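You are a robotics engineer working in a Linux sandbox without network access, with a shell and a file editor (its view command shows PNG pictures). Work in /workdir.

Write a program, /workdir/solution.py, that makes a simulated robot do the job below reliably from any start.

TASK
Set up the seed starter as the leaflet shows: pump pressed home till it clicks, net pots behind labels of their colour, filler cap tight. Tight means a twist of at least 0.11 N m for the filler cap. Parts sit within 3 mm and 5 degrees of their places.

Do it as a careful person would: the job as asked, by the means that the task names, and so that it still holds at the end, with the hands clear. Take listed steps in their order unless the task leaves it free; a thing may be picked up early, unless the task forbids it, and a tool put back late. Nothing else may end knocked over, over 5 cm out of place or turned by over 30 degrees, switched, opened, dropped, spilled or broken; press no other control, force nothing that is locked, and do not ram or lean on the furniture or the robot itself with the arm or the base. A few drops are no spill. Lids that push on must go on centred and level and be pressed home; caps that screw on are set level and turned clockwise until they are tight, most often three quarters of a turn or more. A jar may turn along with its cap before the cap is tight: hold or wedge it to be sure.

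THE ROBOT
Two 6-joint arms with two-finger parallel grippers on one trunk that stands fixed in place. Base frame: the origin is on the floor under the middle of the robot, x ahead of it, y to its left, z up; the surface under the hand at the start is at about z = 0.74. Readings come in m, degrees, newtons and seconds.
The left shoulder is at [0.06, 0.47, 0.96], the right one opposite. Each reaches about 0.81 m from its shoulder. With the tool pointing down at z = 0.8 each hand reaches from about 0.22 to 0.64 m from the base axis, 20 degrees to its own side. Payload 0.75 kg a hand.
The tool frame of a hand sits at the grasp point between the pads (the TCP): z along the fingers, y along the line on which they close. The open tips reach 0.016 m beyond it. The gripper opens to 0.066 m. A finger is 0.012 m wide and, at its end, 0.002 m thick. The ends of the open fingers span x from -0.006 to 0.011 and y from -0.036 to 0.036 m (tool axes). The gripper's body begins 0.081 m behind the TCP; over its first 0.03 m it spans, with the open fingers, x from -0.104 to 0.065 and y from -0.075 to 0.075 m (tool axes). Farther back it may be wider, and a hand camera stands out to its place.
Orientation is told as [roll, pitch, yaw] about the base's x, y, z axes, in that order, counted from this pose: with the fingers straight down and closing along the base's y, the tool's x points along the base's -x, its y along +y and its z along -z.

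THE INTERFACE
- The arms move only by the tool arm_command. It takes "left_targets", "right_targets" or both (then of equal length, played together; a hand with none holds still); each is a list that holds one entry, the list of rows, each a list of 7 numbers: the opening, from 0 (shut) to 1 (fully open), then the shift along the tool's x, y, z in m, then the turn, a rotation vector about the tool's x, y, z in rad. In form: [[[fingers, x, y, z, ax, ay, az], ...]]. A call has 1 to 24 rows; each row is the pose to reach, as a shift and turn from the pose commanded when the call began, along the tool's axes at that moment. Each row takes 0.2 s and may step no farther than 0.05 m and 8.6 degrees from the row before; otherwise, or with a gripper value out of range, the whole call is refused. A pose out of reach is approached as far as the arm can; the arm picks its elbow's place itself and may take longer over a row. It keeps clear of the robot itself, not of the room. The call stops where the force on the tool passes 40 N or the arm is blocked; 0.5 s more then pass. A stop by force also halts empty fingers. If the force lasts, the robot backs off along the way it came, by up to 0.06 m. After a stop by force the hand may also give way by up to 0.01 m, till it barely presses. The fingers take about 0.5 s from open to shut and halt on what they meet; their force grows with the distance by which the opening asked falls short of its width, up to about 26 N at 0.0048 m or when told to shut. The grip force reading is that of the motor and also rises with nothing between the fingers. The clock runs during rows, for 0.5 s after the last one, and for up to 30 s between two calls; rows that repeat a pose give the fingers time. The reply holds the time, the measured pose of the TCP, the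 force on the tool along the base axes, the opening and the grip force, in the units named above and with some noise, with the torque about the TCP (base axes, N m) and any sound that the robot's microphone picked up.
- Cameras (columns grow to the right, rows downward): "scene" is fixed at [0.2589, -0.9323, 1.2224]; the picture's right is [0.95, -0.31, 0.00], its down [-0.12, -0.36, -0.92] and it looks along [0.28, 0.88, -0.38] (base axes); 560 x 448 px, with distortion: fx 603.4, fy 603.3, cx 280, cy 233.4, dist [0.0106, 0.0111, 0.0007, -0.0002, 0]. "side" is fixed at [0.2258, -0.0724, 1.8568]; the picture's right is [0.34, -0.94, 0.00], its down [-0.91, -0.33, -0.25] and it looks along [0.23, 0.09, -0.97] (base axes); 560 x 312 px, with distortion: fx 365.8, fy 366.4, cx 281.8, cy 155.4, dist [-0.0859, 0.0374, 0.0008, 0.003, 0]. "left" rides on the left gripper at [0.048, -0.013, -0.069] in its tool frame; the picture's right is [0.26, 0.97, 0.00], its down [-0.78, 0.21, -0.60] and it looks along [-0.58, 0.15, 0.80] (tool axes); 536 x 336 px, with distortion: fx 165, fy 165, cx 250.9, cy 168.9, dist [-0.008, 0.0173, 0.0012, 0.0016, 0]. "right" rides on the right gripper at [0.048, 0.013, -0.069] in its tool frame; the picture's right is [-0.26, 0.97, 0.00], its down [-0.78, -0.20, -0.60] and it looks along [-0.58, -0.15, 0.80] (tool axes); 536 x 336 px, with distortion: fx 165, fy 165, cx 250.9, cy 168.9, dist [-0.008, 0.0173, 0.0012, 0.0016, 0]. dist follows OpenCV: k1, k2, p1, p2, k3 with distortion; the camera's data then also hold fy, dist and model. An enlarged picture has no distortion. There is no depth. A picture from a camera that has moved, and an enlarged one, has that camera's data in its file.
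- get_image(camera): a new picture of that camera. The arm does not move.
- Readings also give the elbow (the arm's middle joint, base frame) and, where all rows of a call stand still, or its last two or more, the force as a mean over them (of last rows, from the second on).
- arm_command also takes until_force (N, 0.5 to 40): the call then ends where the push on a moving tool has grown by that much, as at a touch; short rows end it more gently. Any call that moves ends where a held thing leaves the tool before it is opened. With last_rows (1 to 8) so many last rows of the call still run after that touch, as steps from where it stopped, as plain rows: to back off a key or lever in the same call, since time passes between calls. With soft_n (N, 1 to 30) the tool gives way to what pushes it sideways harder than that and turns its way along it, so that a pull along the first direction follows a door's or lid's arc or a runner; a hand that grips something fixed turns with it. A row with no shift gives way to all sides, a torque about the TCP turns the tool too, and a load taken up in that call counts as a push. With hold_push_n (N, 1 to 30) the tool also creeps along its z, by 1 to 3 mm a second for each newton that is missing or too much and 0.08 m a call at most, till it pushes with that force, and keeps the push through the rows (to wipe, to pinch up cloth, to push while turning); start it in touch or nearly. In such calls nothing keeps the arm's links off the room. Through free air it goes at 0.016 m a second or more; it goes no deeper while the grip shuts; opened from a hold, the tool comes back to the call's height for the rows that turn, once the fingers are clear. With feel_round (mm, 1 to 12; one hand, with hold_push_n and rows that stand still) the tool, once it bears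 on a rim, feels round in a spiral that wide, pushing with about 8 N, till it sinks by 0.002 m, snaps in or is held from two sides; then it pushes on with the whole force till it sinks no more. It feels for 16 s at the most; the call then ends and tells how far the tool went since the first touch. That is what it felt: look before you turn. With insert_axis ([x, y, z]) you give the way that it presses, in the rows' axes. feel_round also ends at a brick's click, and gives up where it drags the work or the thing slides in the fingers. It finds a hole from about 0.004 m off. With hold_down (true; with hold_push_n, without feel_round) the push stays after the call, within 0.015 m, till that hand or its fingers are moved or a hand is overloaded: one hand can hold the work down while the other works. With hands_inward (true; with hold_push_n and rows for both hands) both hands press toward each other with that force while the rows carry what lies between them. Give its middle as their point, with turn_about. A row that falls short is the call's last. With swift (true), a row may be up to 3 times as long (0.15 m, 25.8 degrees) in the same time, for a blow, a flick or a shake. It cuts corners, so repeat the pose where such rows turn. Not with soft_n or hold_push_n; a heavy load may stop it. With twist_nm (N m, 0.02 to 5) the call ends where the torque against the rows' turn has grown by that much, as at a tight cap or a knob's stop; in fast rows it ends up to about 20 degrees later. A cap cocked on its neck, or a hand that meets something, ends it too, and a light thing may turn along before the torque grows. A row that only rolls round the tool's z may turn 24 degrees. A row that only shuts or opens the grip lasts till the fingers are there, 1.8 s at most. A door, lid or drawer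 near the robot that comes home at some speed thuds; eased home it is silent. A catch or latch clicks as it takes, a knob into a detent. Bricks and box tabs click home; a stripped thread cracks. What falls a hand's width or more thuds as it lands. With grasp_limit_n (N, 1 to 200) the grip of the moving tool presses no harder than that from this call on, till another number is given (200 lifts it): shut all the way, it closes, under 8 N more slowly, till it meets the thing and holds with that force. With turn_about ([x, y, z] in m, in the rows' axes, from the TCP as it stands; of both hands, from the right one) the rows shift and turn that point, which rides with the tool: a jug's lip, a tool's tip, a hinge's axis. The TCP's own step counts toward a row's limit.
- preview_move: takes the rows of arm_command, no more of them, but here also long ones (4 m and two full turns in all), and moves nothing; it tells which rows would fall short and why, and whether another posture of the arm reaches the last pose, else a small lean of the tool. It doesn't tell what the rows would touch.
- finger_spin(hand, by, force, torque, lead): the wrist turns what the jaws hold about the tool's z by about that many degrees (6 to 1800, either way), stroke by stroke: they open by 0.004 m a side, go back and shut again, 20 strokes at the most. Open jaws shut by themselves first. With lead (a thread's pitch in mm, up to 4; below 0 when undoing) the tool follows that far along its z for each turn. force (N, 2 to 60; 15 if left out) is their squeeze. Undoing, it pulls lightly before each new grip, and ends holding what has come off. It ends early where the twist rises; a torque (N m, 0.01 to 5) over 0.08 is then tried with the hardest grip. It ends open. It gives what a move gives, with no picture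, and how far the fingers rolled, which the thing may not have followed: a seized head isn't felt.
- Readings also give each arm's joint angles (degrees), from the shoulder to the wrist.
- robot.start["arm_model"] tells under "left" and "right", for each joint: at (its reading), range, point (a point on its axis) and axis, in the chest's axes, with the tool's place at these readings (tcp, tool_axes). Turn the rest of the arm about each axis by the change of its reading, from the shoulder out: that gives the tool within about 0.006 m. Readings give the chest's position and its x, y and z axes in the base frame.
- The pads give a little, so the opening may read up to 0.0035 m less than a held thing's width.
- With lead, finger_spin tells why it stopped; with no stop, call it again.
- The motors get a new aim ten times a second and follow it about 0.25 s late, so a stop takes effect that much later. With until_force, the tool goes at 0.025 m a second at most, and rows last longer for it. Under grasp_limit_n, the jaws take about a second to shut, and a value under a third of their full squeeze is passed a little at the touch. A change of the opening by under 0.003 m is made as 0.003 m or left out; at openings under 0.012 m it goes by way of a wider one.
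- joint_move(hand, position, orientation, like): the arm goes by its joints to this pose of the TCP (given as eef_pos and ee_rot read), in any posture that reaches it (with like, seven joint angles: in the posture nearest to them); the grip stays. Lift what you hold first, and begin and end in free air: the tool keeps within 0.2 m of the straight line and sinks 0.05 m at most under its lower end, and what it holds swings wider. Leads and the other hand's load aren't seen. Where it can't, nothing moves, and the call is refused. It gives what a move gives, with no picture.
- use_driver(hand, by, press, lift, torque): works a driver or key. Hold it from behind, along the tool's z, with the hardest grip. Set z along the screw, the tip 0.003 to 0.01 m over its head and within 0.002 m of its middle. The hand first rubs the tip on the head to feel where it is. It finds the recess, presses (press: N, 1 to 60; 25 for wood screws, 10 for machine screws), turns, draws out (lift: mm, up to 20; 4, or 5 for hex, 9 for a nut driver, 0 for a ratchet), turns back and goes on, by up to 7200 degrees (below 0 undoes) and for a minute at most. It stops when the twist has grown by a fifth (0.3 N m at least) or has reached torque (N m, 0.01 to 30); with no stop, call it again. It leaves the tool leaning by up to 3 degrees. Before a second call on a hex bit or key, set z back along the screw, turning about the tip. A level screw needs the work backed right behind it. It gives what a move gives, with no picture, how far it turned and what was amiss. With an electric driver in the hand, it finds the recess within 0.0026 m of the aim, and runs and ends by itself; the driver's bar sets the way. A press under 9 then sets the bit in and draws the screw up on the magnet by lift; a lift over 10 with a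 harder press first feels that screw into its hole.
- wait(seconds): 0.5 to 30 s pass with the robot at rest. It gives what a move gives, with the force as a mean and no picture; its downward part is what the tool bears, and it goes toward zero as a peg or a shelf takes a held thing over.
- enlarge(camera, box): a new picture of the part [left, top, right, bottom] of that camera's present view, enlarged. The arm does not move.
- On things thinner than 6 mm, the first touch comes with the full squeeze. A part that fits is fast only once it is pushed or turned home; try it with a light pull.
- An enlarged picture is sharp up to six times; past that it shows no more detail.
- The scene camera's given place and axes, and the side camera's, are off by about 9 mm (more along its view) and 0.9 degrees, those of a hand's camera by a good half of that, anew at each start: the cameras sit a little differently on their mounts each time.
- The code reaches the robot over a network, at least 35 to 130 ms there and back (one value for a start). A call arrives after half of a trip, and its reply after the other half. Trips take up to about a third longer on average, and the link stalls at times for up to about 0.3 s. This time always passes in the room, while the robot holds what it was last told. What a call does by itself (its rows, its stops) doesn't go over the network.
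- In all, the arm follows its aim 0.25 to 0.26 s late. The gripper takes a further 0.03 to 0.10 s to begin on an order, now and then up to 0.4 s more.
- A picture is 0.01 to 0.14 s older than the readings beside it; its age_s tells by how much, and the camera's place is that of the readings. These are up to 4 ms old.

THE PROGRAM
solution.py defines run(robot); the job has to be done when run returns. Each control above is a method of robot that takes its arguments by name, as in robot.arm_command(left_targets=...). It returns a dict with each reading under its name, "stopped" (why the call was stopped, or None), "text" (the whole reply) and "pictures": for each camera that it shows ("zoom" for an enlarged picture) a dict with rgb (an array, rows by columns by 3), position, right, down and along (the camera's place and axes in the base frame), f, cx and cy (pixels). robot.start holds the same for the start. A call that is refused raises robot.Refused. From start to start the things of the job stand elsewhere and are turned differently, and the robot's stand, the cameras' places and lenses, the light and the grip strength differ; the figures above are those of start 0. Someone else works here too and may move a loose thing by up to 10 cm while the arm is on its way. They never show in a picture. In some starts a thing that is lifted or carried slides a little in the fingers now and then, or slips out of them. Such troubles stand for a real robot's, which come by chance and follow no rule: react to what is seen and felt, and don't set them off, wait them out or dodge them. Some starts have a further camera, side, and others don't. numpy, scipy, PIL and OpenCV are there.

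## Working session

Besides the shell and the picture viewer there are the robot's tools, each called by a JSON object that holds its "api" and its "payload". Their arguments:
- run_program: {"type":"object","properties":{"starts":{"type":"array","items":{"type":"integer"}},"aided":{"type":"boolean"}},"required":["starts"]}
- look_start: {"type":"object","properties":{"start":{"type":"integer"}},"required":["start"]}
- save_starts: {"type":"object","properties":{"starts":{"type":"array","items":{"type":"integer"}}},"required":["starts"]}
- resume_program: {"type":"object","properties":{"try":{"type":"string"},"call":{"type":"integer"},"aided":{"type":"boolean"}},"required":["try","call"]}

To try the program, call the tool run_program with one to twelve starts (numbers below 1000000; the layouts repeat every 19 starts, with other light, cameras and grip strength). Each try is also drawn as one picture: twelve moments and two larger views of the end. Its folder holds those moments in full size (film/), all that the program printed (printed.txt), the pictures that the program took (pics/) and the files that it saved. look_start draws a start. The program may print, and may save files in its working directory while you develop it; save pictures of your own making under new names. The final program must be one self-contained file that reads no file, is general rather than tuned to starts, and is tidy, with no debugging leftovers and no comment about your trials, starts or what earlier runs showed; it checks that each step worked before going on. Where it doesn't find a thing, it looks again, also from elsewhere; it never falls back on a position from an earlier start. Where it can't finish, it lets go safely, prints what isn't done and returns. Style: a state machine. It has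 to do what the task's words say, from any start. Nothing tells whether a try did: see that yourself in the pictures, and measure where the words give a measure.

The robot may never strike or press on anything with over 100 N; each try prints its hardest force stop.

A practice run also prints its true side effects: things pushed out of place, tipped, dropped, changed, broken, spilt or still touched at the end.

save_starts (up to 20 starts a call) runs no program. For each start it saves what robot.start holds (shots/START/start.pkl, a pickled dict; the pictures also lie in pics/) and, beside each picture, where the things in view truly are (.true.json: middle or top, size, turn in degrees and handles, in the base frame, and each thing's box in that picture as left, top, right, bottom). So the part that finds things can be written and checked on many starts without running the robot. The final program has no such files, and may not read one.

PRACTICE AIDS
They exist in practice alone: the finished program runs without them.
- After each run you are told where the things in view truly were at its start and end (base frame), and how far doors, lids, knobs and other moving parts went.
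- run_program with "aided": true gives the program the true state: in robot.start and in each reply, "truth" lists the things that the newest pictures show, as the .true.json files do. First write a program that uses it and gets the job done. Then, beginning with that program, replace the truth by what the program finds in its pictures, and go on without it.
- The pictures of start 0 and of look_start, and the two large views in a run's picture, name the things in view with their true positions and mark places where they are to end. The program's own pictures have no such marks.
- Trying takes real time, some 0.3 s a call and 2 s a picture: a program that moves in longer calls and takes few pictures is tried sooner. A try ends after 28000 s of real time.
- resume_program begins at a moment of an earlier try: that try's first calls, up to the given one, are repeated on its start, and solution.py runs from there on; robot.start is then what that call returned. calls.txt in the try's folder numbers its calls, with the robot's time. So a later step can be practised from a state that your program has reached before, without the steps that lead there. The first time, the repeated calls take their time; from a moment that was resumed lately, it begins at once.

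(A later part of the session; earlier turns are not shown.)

View /workdir/tmp/x.png

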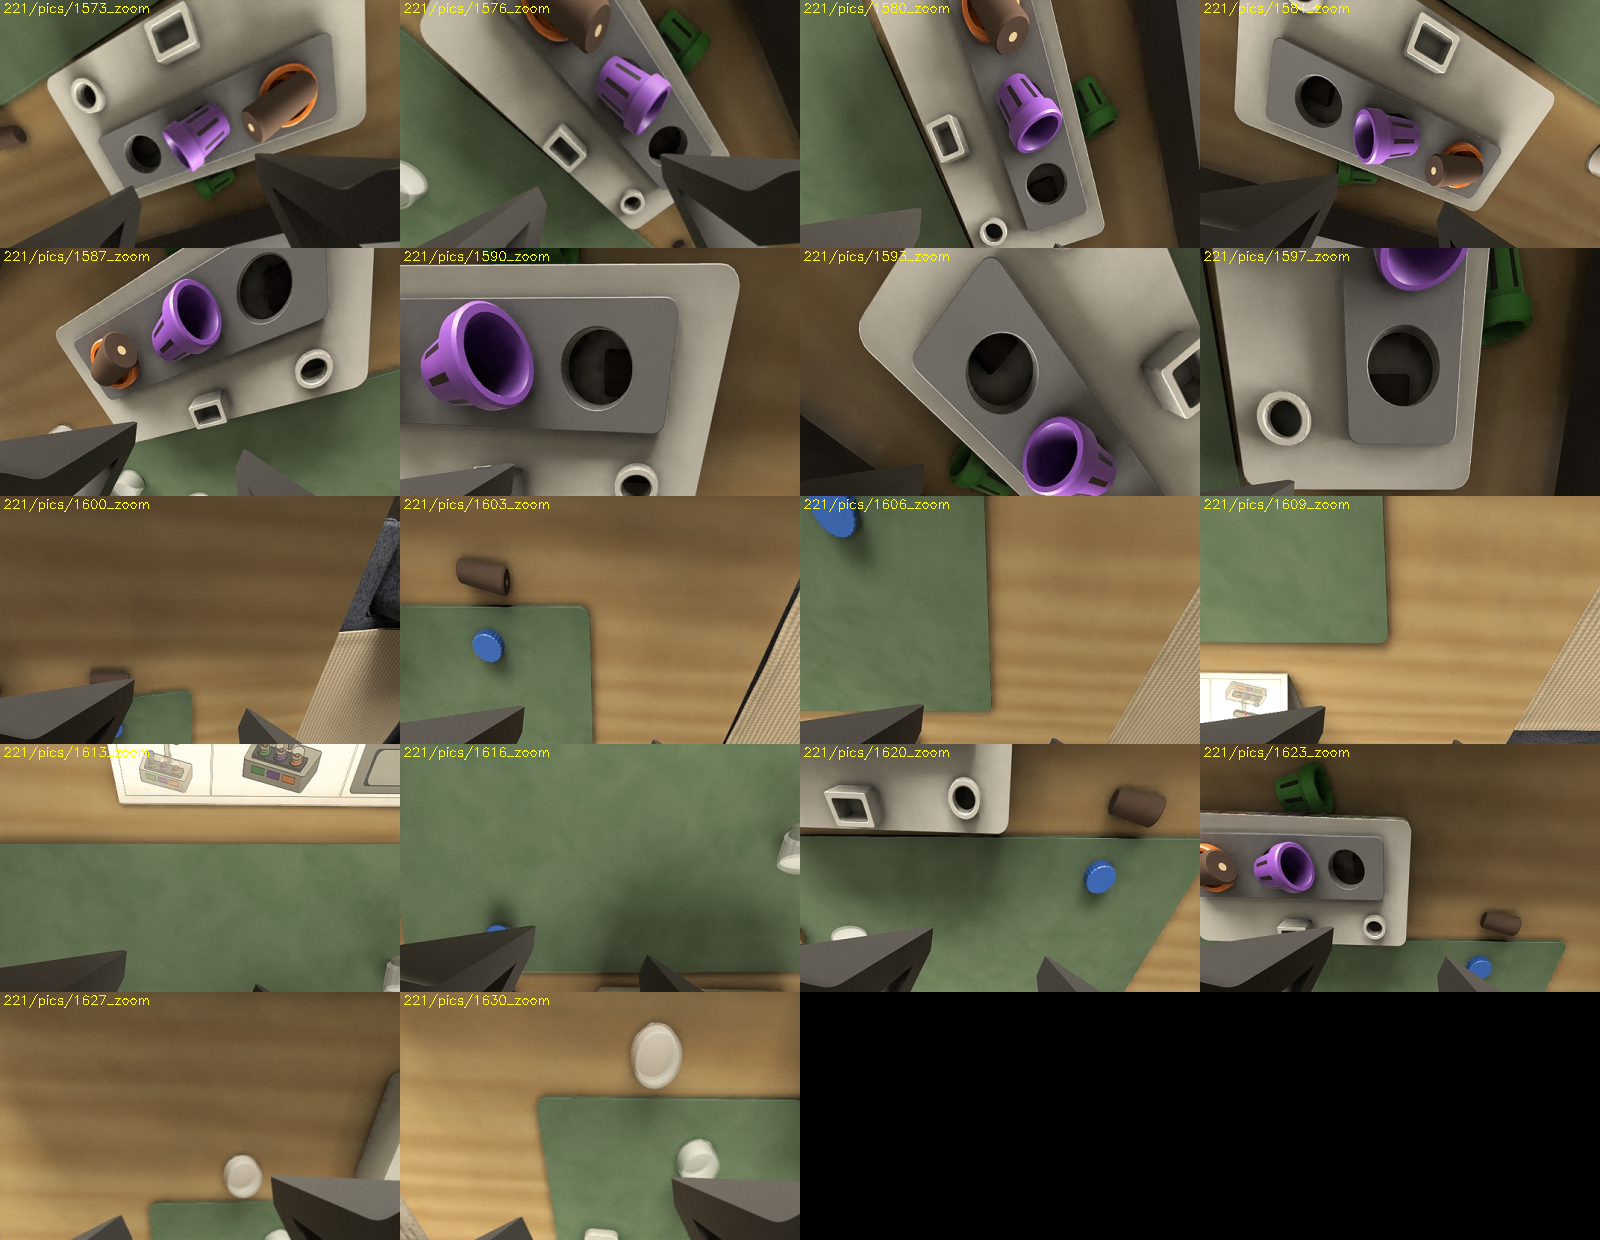

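```bash
cd /workdir; ls; wc -l src/m*.py; cat src/build.sh; cat dev/go.sh
```

```text
dev
pics
runs
shots
solution.py
src
start0
tmp
    32 src/m0_head.py
    89 src/m1_geometry.py
   146 src/m2_shapes.py
   227 src/m3_kinds.py
   230 src/m4_arm.py
   175 src/m5_world.py
   148 src/m6_views.py
   176 src/m7_fitting.py
   239 src/m8_finding.py
   185 src/m9_planning.py
   164 src/ma_looking.py
   244 src/mb_handling.py
   505 src/mc_job.py
  2560 total
#!/bin/bash
# build.sh [extra dev files...] -> ../solution.py
cd /workdir/src
python3 - "$@" <<'PY'
import sys,glob
parts=[open(f).read().strip('\n') for f in sorted(glob.glob('m*.py'))]
open('/workdir/src/core.py','w').write('\n\n\n'.join(parts)+'\n')
if sys.argv[1:]!=['core']: open('/workdir/solution.py','w').write('\n\n\n'.join(parts+[open(f).read().strip('\n') for f in sys.argv[1:]])+'\n')
PY
#!/bin/bash
# go.sh STATEFILE 'stop1,stop2' [extra dev file]
cd /workdir
python3 - "$1" "$2" <<'PY'
import sys,json,glob
json.dump(dict(resume=(glob.glob('/workdir/runs/'+sys.argv[1]+'*')+[''])[0] if sys.argv[1] else '',stop=[s for s in sys.argv[2].split(',') if s],**json.loads(__import__('os').environ.get('OPT','{}')),only=[s for s in __import__('os').environ.get('ONLY','').split(',') if s]),open('/workdir/tmp/dev.json','w'));print(open('/workdir/tmp/dev.json').read())
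PY
src/build.sh dev_log.py dev_run.py $3 && python3 -c "import solution"
```

```bash
cd /workdir; cat src/m0*.py src/m3*.py src/m5*.py
```

```text
"""Sets up the seed starter in the order of its leaflet.

The program surveys the table with the hand cameras, calibrates both arms on the tank and
draws the tank to where both hands reach it from above. Then it puts in the pump, deck,
net pots, peat cones, domes, filler cap, lamp post and hood. Each step is a state of the
machine in Job; a part counts as fitted only when a picture shows it in its place.

Lengths are in metres and angles in radians; shapes and grips are given in millimetres.
"""
from dataclasses import dataclass, field, replace
from functools import cached_property, partial
from itertools import chain, islice, permutations

import cv2
import numpy as np
from scipy.spatial import ConvexHull
from scipy.spatial.transform import Rotation

MM = 0.001
DEG = np.pi / 180
X, Y, Z = 0, 1, 2
UP = np.array([0.0, 0.0, 1.0])
TABLE_TOP = 0.74
MAT_TOP = 0.748


class Trouble(Exception):
    """A step did not work; the state machine surveys the table anew and retries."""


class Misfit(Trouble):
    """A part did not go into its place as it should, though everything is where it is believed to be."""
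# ------------------------------------------------------------------- the parts of the kit

@dataclass(eq=False)
class Grip:
    """A way to hold a part: the hand's pose in the part's frame."""
    pose: np.ndarray
    width: float
    cost: float = 0.0
    fits: bool = True


def grips_across(axis, width, point, leans, beyond=2.0, cost=0.0, fits=True):
    """Grips that close along an axis of the part, leaning about it, with the camera on either side."""
    closing = {X: about(Z, np.pi / 2), Y: np.eye(4), Z: about(X, np.pi / 2)}[axis]
    return [Grip(shift(np.array(point) * MM) @ closing @ about(Y, np.pi + lean * DEG) @ shift(UP * beyond * MM)
                 @ about(Z, side), width * MM, cost, fits) for lean in leans for side in (0, np.pi)]


@dataclass(eq=False)
class Kind:
    """A kind of part. Its frame has z up and its origin at the foot, as the part is fitted.

    `rests` are the ways in which it lies by itself and `props` those in which it may lean on something.
    `lookalikes` are changes of its pose that leave its outline much the same,
    and `slips` those that it is apt to make in the fingers.
    """
    name: str
    colours: list
    mesh: Mesh
    solids: list
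    rests: list
    grips: list = field(default_factory=list)
    symmetry: int = 0
    squeeze: float = 200.0
    mass: float = 0.02
    least_match: float = 0.5
    props: list = ()
    lookalikes: list = ()
    slips: list = ()

    def __post_init__(self):
        self.points = block_points(self.solids, 11 * MM)
        self.rests, self.props = ([self.grounded(turn) for turn in turns] for turns in (self.rests, self.props))
        self.grips = [grip for grip in self.grips if self.suits(grip)]
        self.lookalikes = self.lookalikes or [shift(self.mesh.centre) @ lying(180) @ shift(-self.mesh.centre)]

    def grounded(self, turn):
        """The pose in which the part, so turned, touches the ground with its middle over the origin."""
        return shift(-np.r_[apply(turn, self.mesh.centre)[:2], apply(turn, self.mesh.vertices)[:, Z].min()]) @ turn

    def suits(self, grip):
        """Whether the hand meets the part only with its fingertips."""
        points = apply(grip.pose, np.vstack([finger_points(grip.width), BODY_POINTS]))
        distance = np.min([block_distance(solid, points) for solid in self.solids], 0)
        return distance.min() > -1.6 * MM and distance[-len(BODY_POINTS):].min() > BODY_SWELL + 5 * MM

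    @property
    def twins(self):
        """The turns about z that leave the part as it is; symmetry 0 stands for a round part."""
        return about(Z, full_turn(self.symmetry or 24))

    def yaws(self, rest):
        """Yaws, finely enough spaced for a search, in which the part looks different as it rests."""
        steps = 2 * int(self.mesh.radius / 0.007 + 7)
        if abs(rest[2, 2]) < 0.9:
            return full_turn(steps)
        return full_turn(steps)[:steps // self.symmetry if self.symmetry else 1]


STANDING, INVERTED = np.eye(4), about(X, np.pi)
HOLE_PITCH, OPENING_Y = 64.0, -22.0
PUMP_SEAT, DECK_SEAT, NECK, SOCKET = (32.0, OPENING_Y), (0.0, OPENING_Y, 56.0), (-88.0, 38.0), (0.0, 44.0)
POT_COLOURS = ("green", "purple", "orange")
SIDEWAYS = (0, 10, 20, 30, 45, 60, 75, 90, 105, 120, 135, 150, 165, 180)
LEANS = (0, 10, -10, 20, -20, 32, -32, 45, -45)
ALL_ROUND = range(0, 360, 15)


def lying(degrees=90):
    return about(Y, degrees * DEG)


def rolled(*degrees):
    return list(about(X, np.array(degrees) * DEG))


def tank_kind():
    body = closed(loft([(122.3, 61.3, 7.6, 0), (125, 64, 10.3, 2.7), (125, 64, 10.3, 61.8), (124.8, 63.8, 10, 62)]))
    body[-1:] = loft([(95.1, 24.1, 0.3, 62), (95.1, 24.1, 0.3, 58.2)], 0, OPENING_Y) + loft(
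        [(120, 59, 5, 58.2), (120, 59, 5, 3), (0, 0, 0, 3)])
    socket = loft([(15.05, 11.2, 1, 62), (15.05, 11.2, 1, 86), (11.35, 7.35, 0.3, 86), (11.35, 7.35, 0.3, 62),
                   (0, 0, 0, 62)], *SOCKET, 12)
    neck = lathe([(12.8, 62), (12.8, 71.8), (9, 71.8), (9, 62), (0, 62)], *NECK)
    seat = lathe([(16.4, 7.19), (15.9, 7.2), (0, 7.2)], *PUMP_SEAT)
    solids = [block(125, 64, 10, 0, 6), block(125, 9, 5, 0, 62, 0, -55), block(125, 31, 10, 0, 62, 0, 33),
              block(15, 64, 10, 0, 62, 110), block(15, 64, 10, 0, 62, -110),
              block(15, 11.2, 1, 62, 86, *SOCKET), rod(12.8, 62, 72, *NECK)]
    leans = (*LEANS, 58, -58)
    grips = grips_across(X, 30, (*SOCKET, 72), leans) + grips_across(Y, 22.4, (*SOCKET, 72), leans)
    for x in (0, -55, 55):
        grips += grips_across(Y, 18, (x, -55, 52), leans, cost=6.0 if x else 1.0)
    for x, y in grid([-110, 110], [-34, -10]):
        grips += grips_across(X, 30, (x, y, 56), (32, -32, 45, -45, 58, -58), cost=7.0)
    grips += [replace(grip, pose=turn @ grip.pose) for turn in shift(np.r_[NECK, 67] * MM) @ about(Z, full_turn(12))
              for grip in grips_across(Y, 25.6, (0, 0, 0), (32, 45, 58), 0.0, 7.0)]
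    return Kind("tank", ["pale"], Mesh([body, socket, neck, seat], [seat[1]]), solids, [STANDING], grips, 1)


def pump_kind():
    rings = closed(lathe([(15.05, 0), (15.05, 17), (12.2, 19.7), (6.6, 19.7), (6.6, 46.1), (5.6, 47.1)]))
    grips = (grips_across(Y, 13, (0, 0, 29), SIDEWAYS[:10]) + grips_across(Y, 13, (0, 0, 38), (0, 10, 20), cost=1.0)
             + grips_across(Y, 30, (0, 0, 9), SIDEWAYS[4:], fits=False)
             + grips_across(Z, 47, (0, 0, 23.5), (0,), cost=1.0, fits=False))
    return Kind("pump", ["blue", "pale"], Mesh([rings], [rings[4]]), [rod(15, 0, 20), rod(6.5, 20, 47)],
                [STANDING, lying(), lying(106)], grips, least_match=0.38)


def deck_kind():
    plate = closed(loft([(94.5, 23.5, 1, 0), (94.5, 23.5, 1, 6.5), (99.6, 28.5, 6.5, 6.5), (99.6, 28.5, 6.5, 16.5)]))
    holes = [lathe([(17.9, 16.51), (17.4, 16.52), (0, 16.53)], place * HOLE_PITCH) for place in (-1, 0, 1)]
    solids = [block(99.6, 5.5, 3, 0, 16.5, 0, y) for y in (-23, 23)] + [
        block(half, 28.5, 3, 0, 16.5, x) for x, half in ((-90.3, 9.3), (-31.8, 14.4), (31.8, 14.4), (90.3, 9.3))]
    grips = (grips_across(Y, 57, (0, 0, 10), LEANS[:3], 1.5) + grips_across(Y, 57, (0, 0, 11.5), LEANS, 1.5, 1.0)
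             + grips_across(X, 30, (HOLE_PITCH / 2, 0, 9), LEANS[:7], cost=4.0))
    return Kind("deck", ["pale"], Mesh([plate, *holes], [hole[1] for hole in holes]), solids, [STANDING], grips, 2,
                mass=0.08, props=[lying(20), *rolled(30, 50, 70, 90)],
                lookalikes=[shift([way * HOLE_PITCH * MM, 0, 0]) for way in (-1, 1)])


def pot_kind(colour):
    mesh = Mesh([closed(lathe([(14, 0), (16.9, 32), (20, 32), (20, 43), (19, 44), (15.9, 44), (12, 3)]))])
    grips = (grips_across(Y, 40, (0, 0, 36.5), SIDEWAYS[:3], 1.0)
             + grips_across(Y, 40, (0, 0, 38), SIDEWAYS[:8], 1.0, 0.7)
             + grips_across(Y, 31, (0, 0, 14), SIDEWAYS[5:], fits=False)
             + grips_across(Z, 44, (0, 0, 22), (0,), cost=2.0, fits=False))
    return Kind(colour + " net pot", [colour], mesh, [rod(15, 0, 16), rod(16.5, 16, 32), rod(20, 32, 44)],
                [STANDING, lying(79.4), INVERTED], grips, squeeze=14.0)


def cone_kind():
    rings = closed(lathe([(10.8, 0), (13.45, 45.8), (11.6, 47.6), (3.1, 47.6)]))
    grips = (grips_across(Y, 26.4, (0, 0, 39.5), SIDEWAYS[:8], 1.0) + grips_across(Y, 26.7, (0, 0, 44), (0,), 1.0, 6.0)
             + grips_across(Y, 24, (0, 0, 20), SIDEWAYS[4:], fits=False)
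             + grips_across(Z, 47.6, (0, 0, 23.8), (0,), cost=1.0, fits=False))
    return Kind("peat cone", ["brown"], Mesh([rings], [rings[-2]]), [rod(12, 0, 24), rod(13.4, 24, 47.6)],
                [STANDING, lying(86.7), INVERTED], grips, squeeze=6.0)


def dome_kind():
    mesh = Mesh([closed(lathe([(24, 0), (23.4, 31), (22, 35), (8, 36.5)]))])
    return Kind("dome", ["pale"], mesh, [rod(24, 0, 37)], [STANDING, lying(91), INVERTED],
                grips_across(Y, 47.5, (0, 0, 20), SIDEWAYS), squeeze=8.0)


def cap_kind():
    mesh = Mesh([closed(lathe([(13.6, 13), (13.6, 0), (17.07, 0), (17.07, 15), (16.07, 16)]))])
    grips = grips_across(Y, 34, (0, 0, 7), (0,), 1.0) + grips_across(
        Y, 34, (0, 0, 8), SIDEWAYS[1:], 1.0, fits=False)
    return Kind("filler cap", ["blue"], mesh, [rod(17, 0, 16)], [STANDING, lying(), INVERTED], grips)


def post_kind():
    mesh = Mesh([closed(loft([(10.95, 7, 1, 0), (10.95, 7, 1, 118), (7.9, 5, 1, 118), (7.9, 5, 1, 142)], corners=12))])
    leans = [lean for lean in range(-135, 136, 15)]
    grips = [grip for axis, width, cost in ((Y, 14, 0.0), (X, 22, 0.3))
             for height, extra in ((75, 0.0), (100, 0.5))
             for grip in grips_across(axis, width, (0, 0, height), leans, 4.0, cost + extra)]
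    return Kind("lamp post", ["pale"], mesh, [block(11, 7, 1, 0, 118), block(8, 5, 1, 118, 142)],
                [STANDING, *rolled(90), lying()], grips, 2, mass=0.06, props=rolled(25, 45, 62, 118, 135, 155),
                slips=[shift(slide * MM * UP) for slide in (-12, 12, -24, 24, -36)])


def hood_kind():
    lamp = closed(loft([(95, 28, 12.4, 1), (95, 28, 12.4, 16)], 0, -66))
    socket = loft([(11, 8, 1, 1), (14.25, 11.1, 1.5, 1), (14.25, 11.1, 1.5, 23), (8.3, 5.4, 0.8, 23),
                   (8.3, 5.4, 0.8, 1), (11, 8, 1, 1)], corners=12)
    arm = closed(loft([(11.8, 14.5, 0, 5), (11.8, 14.5, 0, 12.5)], 0, -24.5, 4))
    solids = [block(95, 28, 12, 0, 16, 0, -66), block(14.25, 11.1, 1, 0, 23), block(11.8, 14.5, 0, 0, 12.5, 0, -24.5)]
    leans = (*LEANS, 58, -58)
    grips = (grips_across(Y, 22.2, (0, 0, 17), LEANS[:3]) + grips_across(Y, 22.2, (0, 0, 18), leans, cost=0.7)
             + grips_across(Y, 56, (0, -66, 9), leans, 1.0, 4.5)
             + grips_across(X, 23.6, (0, -24, 7), leans, cost=1.5, fits=False)
             + grips_across(X, 23.6, (0, -20, 9), range(75, 300, 15), cost=1.5, fits=False)
             + grips_across(X, 28.5, (0, 0, 12), ALL_ROUND, 4.0, 3.0, fits=False))
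    return Kind("lamp hood", ["pale"], Mesh([lamp, socket, arm]), solids, [STANDING, *rolled(90, 175.3)], grips, 1,
                mass=0.12, props=rolled(30, 45, 60, 75, 105, 120, 135, 150, -40, -60, -120, -140),
                slips=[shift(-drop * MM * UP) @ about(X, sag * DEG) for drop, sag in ((4, 3), (8, 6), (11, 10))])


TANK, PUMP, DECK, CONE, DOME = tank_kind(), pump_kind(), deck_kind(), cone_kind(), dome_kind()
CAP, POST, HOOD = cap_kind(), post_kind(), hood_kind()
POTS = {colour: pot_kind(colour) for colour in POT_COLOURS}


@dataclass(eq=False)
class Slot:
    """A part's place in the tank's frame.

    The part enters its seat at the height `mouth` above that place and is free of the tank at `rise`.
    Where the fingers lack room, they may let it slide the last `drop` into its seat.
    """
    kind: Kind
    pose: np.ndarray
    mouth: float
    rise: float
    drop: float
    thing: object = None
    secured: bool = False


# The hood's weight takes up the play of the post in its socket and its own on the post.
HOOD_DROOP = shift([0, -3.8 * MM, 0]) @ about(X, 4 * DEG)


def leaflet_slots(labels):
    """The places of all parts in the leaflet's order, given the colours of the labels along the tank's x axis."""
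    holes = [(place * HOLE_PITCH, OPENING_Y) for place in (-1, 0, 1)]
    rows = [(PUMP, PUMP_SEAT, 7, 10, 72, 0), (DECK, DECK_SEAT[:2], DECK_SEAT[Z], 6, 28, 2),
            *[(POTS[colour], hole, 41, 32, 58, 8) for colour, hole in zip(labels, holes)],
            *[(CONE, hole, 44, 41, 60, 12) for hole in holes], *[(DOME, hole, 73, 12, 45, 0) for hole in holes],
            (CAP, NECK, 62, 10, 32, 0), (POST, SOCKET, 62, 24, 45, 0), (HOOD, SOCKET, 180, 23, 42, 0)]
    return [Slot(kind, shift(np.r_[place, height] * MM), *np.multiply(heights, MM))
            for kind, place, height, *heights in rows]


# The order in which parts are searched for: those that are easy to tell come first.
KIT = [HOOD, DECK, *POTS.values(), CAP, PUMP, DOME, DOME, DOME, CONE, CONE, CONE, POST]
# ----------------------------------------------------------------------------- the world

FAR = 50 * MM
CELL = 2.5 * MM
CELLS = grid(np.arange(252) * CELL + 0.19, np.arange(-248, 248) * CELL, [0.0]).reshape(252, -1, 3)


@dataclass(eq=False)
class Obstacle:
    solids: list
    pose: np.ndarray

    def distance(self, points):
        """The signed distance of points from the obstacle, but no more than FAR."""
        local = apply(inverse(self.pose), points)
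        solids = np.array(self.solids)
        low, high = (solids[:, :3] - solids[:, 3:6]).min(0) - FAR, (solids[:, :3] + solids[:, 3:6]).max(0) + FAR
        near = ((local > low) & (local < high)).all(-1)
        distance = np.full(near.shape, FAR)
        if near.any():
            distance[near] = np.minimum(np.min([block_distance(solid, local[near]) for solid in solids], 0), FAR)
        return distance


class Thing(Obstacle):
    """A part of the kit, where it is believed to be."""

    def __init__(self, kind, pose, riders=()):
        super().__init__(kind.solids, pose)
        self.kind, self.riders = kind, list(riders)

    def move_to(self, pose):
        """Changes the pose, and that of the parts which are fitted to this one."""
        for rider in self.riders:
            rider.pose = pose @ inverse(self.pose) @ rider.pose
        self.pose = pose

    @property
    def centre(self):
        return apply(self.pose, self.kind.mesh.centre)

    @property
    def points(self):
        return apply(self.pose, self.kind.points)


TABLE = Obstacle([block(400, 900, 0, 500, TABLE_TOP / MM, 600)], np.eye(4))
ROBOT_BASE = Obstacle([block(200, 700, 0, 700, 775), block(120, 700, 0, 700, 1300)], np.eye(4))
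UNSURVEYED = Obstacle([block(400, 800, 0, 700, 895, 600), block(100, 800, 0, 700, 1100, 800)], np.eye(4))
POST_HOLDER = [block(20, 16, 0, 0, 14)]
HAND_SOLIDS = [block(30, 58, 20, -90, 0), block(80, 75, 40, -150, -85, -28), rod(40, -250, -150)]
FOREARM_RADIUS = 45 * MM


class World:
    """What stands on the table, and how much room it leaves to the arms."""

    def __init__(self, arms):
        self.arms = arms
        self.things, self.holders, self.doubts, self.misses = [], [], [], []
        self.fixtures = [TABLE, ROBOT_BASE, UNSURVEYED]
        self.mat = self.leaflet = None
        self.table = np.ones(CELLS.shape[:2], bool)

    def over_mat(self, points):
        """How far within the mat's edge points lie, seen from above."""
        local = apply(inverse(self.mat.pose), points)
        return (self.mat.solids[0][3:5] - np.abs(local[..., :2])).min(-1)

    def ground(self, points, bearers=()):
        """The height of the mat or table under points, or of some upright things that stand there."""
        height = np.where(self.over_mat(points) > 0, MAT_TOP, TABLE_TOP) if self.mat else MAT_TOP + 0 * points[..., Z]
        for bearer in bearers:
            local = apply(inverse(bearer.pose), points) * [1, 1, 0]
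            for solid in bearer.solids:
                under = block_distance(solid, local + solid[Z] * UP) < 0
                height = np.where(under, np.maximum(height, bearer.pose[Z, 3] + solid[Z] + solid[5]), height)
        return height

    def rests_level(self, kind, pose, margin=0.0):
        """Whether a part lies wholly on the mat or wholly beside it."""
        over = self.over_mat(apply(pose, kind.points))
        return (over.min(-1) > margin) | (over.max(-1) < -margin)

    def settled(self, kind, pose):
        """The pose in which a part comes to rest there; across the mat's edge it may tip."""
        uneven = self.mat and not self.rests_level(kind, pose)
        return settle(kind, pose, self.ground, np.arange(-18, 19, 1.5) * DEG if uneven else [0.0])

    def phantom(self, kind, pose):
        """Whether a hand has twice failed to take a part that seemed to be in this pose."""
        centre = apply(pose, kind.mesh.centre)
        return sum(miss.kind is kind and length(miss.centre - centre) < 10 * MM
                   and lean_of(inverse(pose) @ miss.pose) < 0.5 for miss in self.misses) > 1

    def others(self, thing):
        return [other for other in self.things if other is not thing]

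    def holder(self, thing):
        return next((arm for arm in self.arms if arm.held is thing), None)

    def obstacles(self, ignore=()):
        limbs = [limb for arm in self.arms if arm not in ignore
                 for limb in (Obstacle(HAND_SOLIDS, arm.hand()), Obstacle([rod(45, 0, 300)], arm.forearm()))]
        return [obstacle for obstacle in self.fixtures + self.holders + self.things + limbs if obstacle not in ignore]

    def rooms(self, arm, joints, opening=None, ignore=()):
        """Per obstacle and set of joints, the distance from the arm; with its load, unless an opening is given."""
        own = [finger_points(max(arm.width, arm.opening) if opening is None else opening), BODY_POINTS]
        if arm.held and opening is None:
            own.append(apply(arm.hold, arm.held.kind.points))
        forearm = apply(arm.forearm(joints), np.outer([0.2, 0.25, 0.3], UP))
        points = np.concatenate([forearm, apply(arm.hand(joints), np.vstack(own))], -2)
        swell = np.zeros(points.shape[-2])
        swell[:3], swell[3 + len(own[0]):][:len(BODY_POINTS)] = FOREARM_RADIUS, BODY_SWELL
        distances = [obstacle.distance(points) for obstacle in self.obstacles((*ignore, arm, arm.held))]
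        return np.array([np.where(distance < FAR, distance - swell, FAR).min(-1) for distance in distances])

    def room(self, arm, joints, opening=None, ignore=()):
        return self.rooms(arm, joints, opening, ignore).min(0)

    def route(self, arm, goal, margin=22 * MM):
        """Joint angles that lead to the goal, with the shoulder raised as far as the way needs; or None."""
        best, best_room = None, -np.inf
        for lift in np.array([0, 4, 8, 13, 19, 26, 35]) * DEG:
            ends = [arm.joints, goal]
            raised = [end - np.eye(6)[1] * np.clip(end[1] - JOINTS_LOW[1], 0, lift) for end in ends]
            path = joint_path(arm, [ends[0], *raised, ends[1]])
            room = self.room(arm, path)
            along = np.r_[0, np.cumsum(length(np.diff(arm.hand(path)[:, :3, 3], axis=0)))]
            needed = np.minimum(margin, np.minimum(room[0] + 0.15 * along, room[-1] + 0.15 * (along[-1] - along)))
            spare = (room - needed).min()
            if spare > -3 * MM:
                return path[1:]
            if spare > best_room and room.min() > min(6 * MM, room[0] - MM, room[-1] - MM):
                best, best_room = path[1:], spare
        return best

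    def travel(self, arm, goal):
        """Takes the arm through free air to the given joint angles."""
        arm.regain_aim()
        path = self.route(arm, goal)
        if path is None:
            raise Trouble(f"no free way for the {arm.side} arm")
        arm.bias = np.zeros(6)
        if arm.follow(path, rest=1):
            raise Trouble(f"the {arm.side} arm was stopped on its way: {arm.reply['stopped']}")


def settle(kind, pose, ground, angles):
    """The part lowered onto the ground, and tipped by those of the angles that bring its weight lowest."""
    weight, turns = apply(pose, kind.points.mean(0)), grid([0], [0], [0], angles, angles, [0])
    poses = shift(weight) @ rigid(turns) @ shift(-weight) @ pose
    points = apply(poses, kind.mesh.vertices if len(turns) == 1 else kind.points)
    rises = (ground(points) - points[..., Z]).max(1)
    best = np.argmin(rises + 0.002 * length(turns))
    return shift(rises[best] * UP) @ poses[best]


def cell_values(values, points):
    """What a map over all cells, or over every so many of them, holds under points."""
    cells = np.round((points - CELLS[0, 0])[..., :2] / CELL * len(values) / len(CELLS)).astype(int)
    return values[tuple(np.moveaxis(cells.clip(0, np.subtract(values.shape, 1)), -1, 0))]


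def joint_path(arm, corners):
    """Joint angles along straight lines between corners, a row apart; slower downward, where a hit would be hard."""
    path = [corners[0]]
    for start, end in zip(corners, corners[1:]):
        hands = arm.hand(np.linspace(start, end, 9))
        steps = pose_change(hands[:-1], hands[1:])
        rows = np.max([length(steps[:, :3]) / (28 * MM if arm.held else 36 * MM), -steps[:, Z] / (15 * MM),
                       length(steps[:, 3:]) / (7.5 * DEG)])
        path += list(np.linspace(start, end, int(np.ceil(8 * rows - 1e-6)) + 1)[1:])
    return np.array(path + [corners[-1]] * (len(path) == 1))
```

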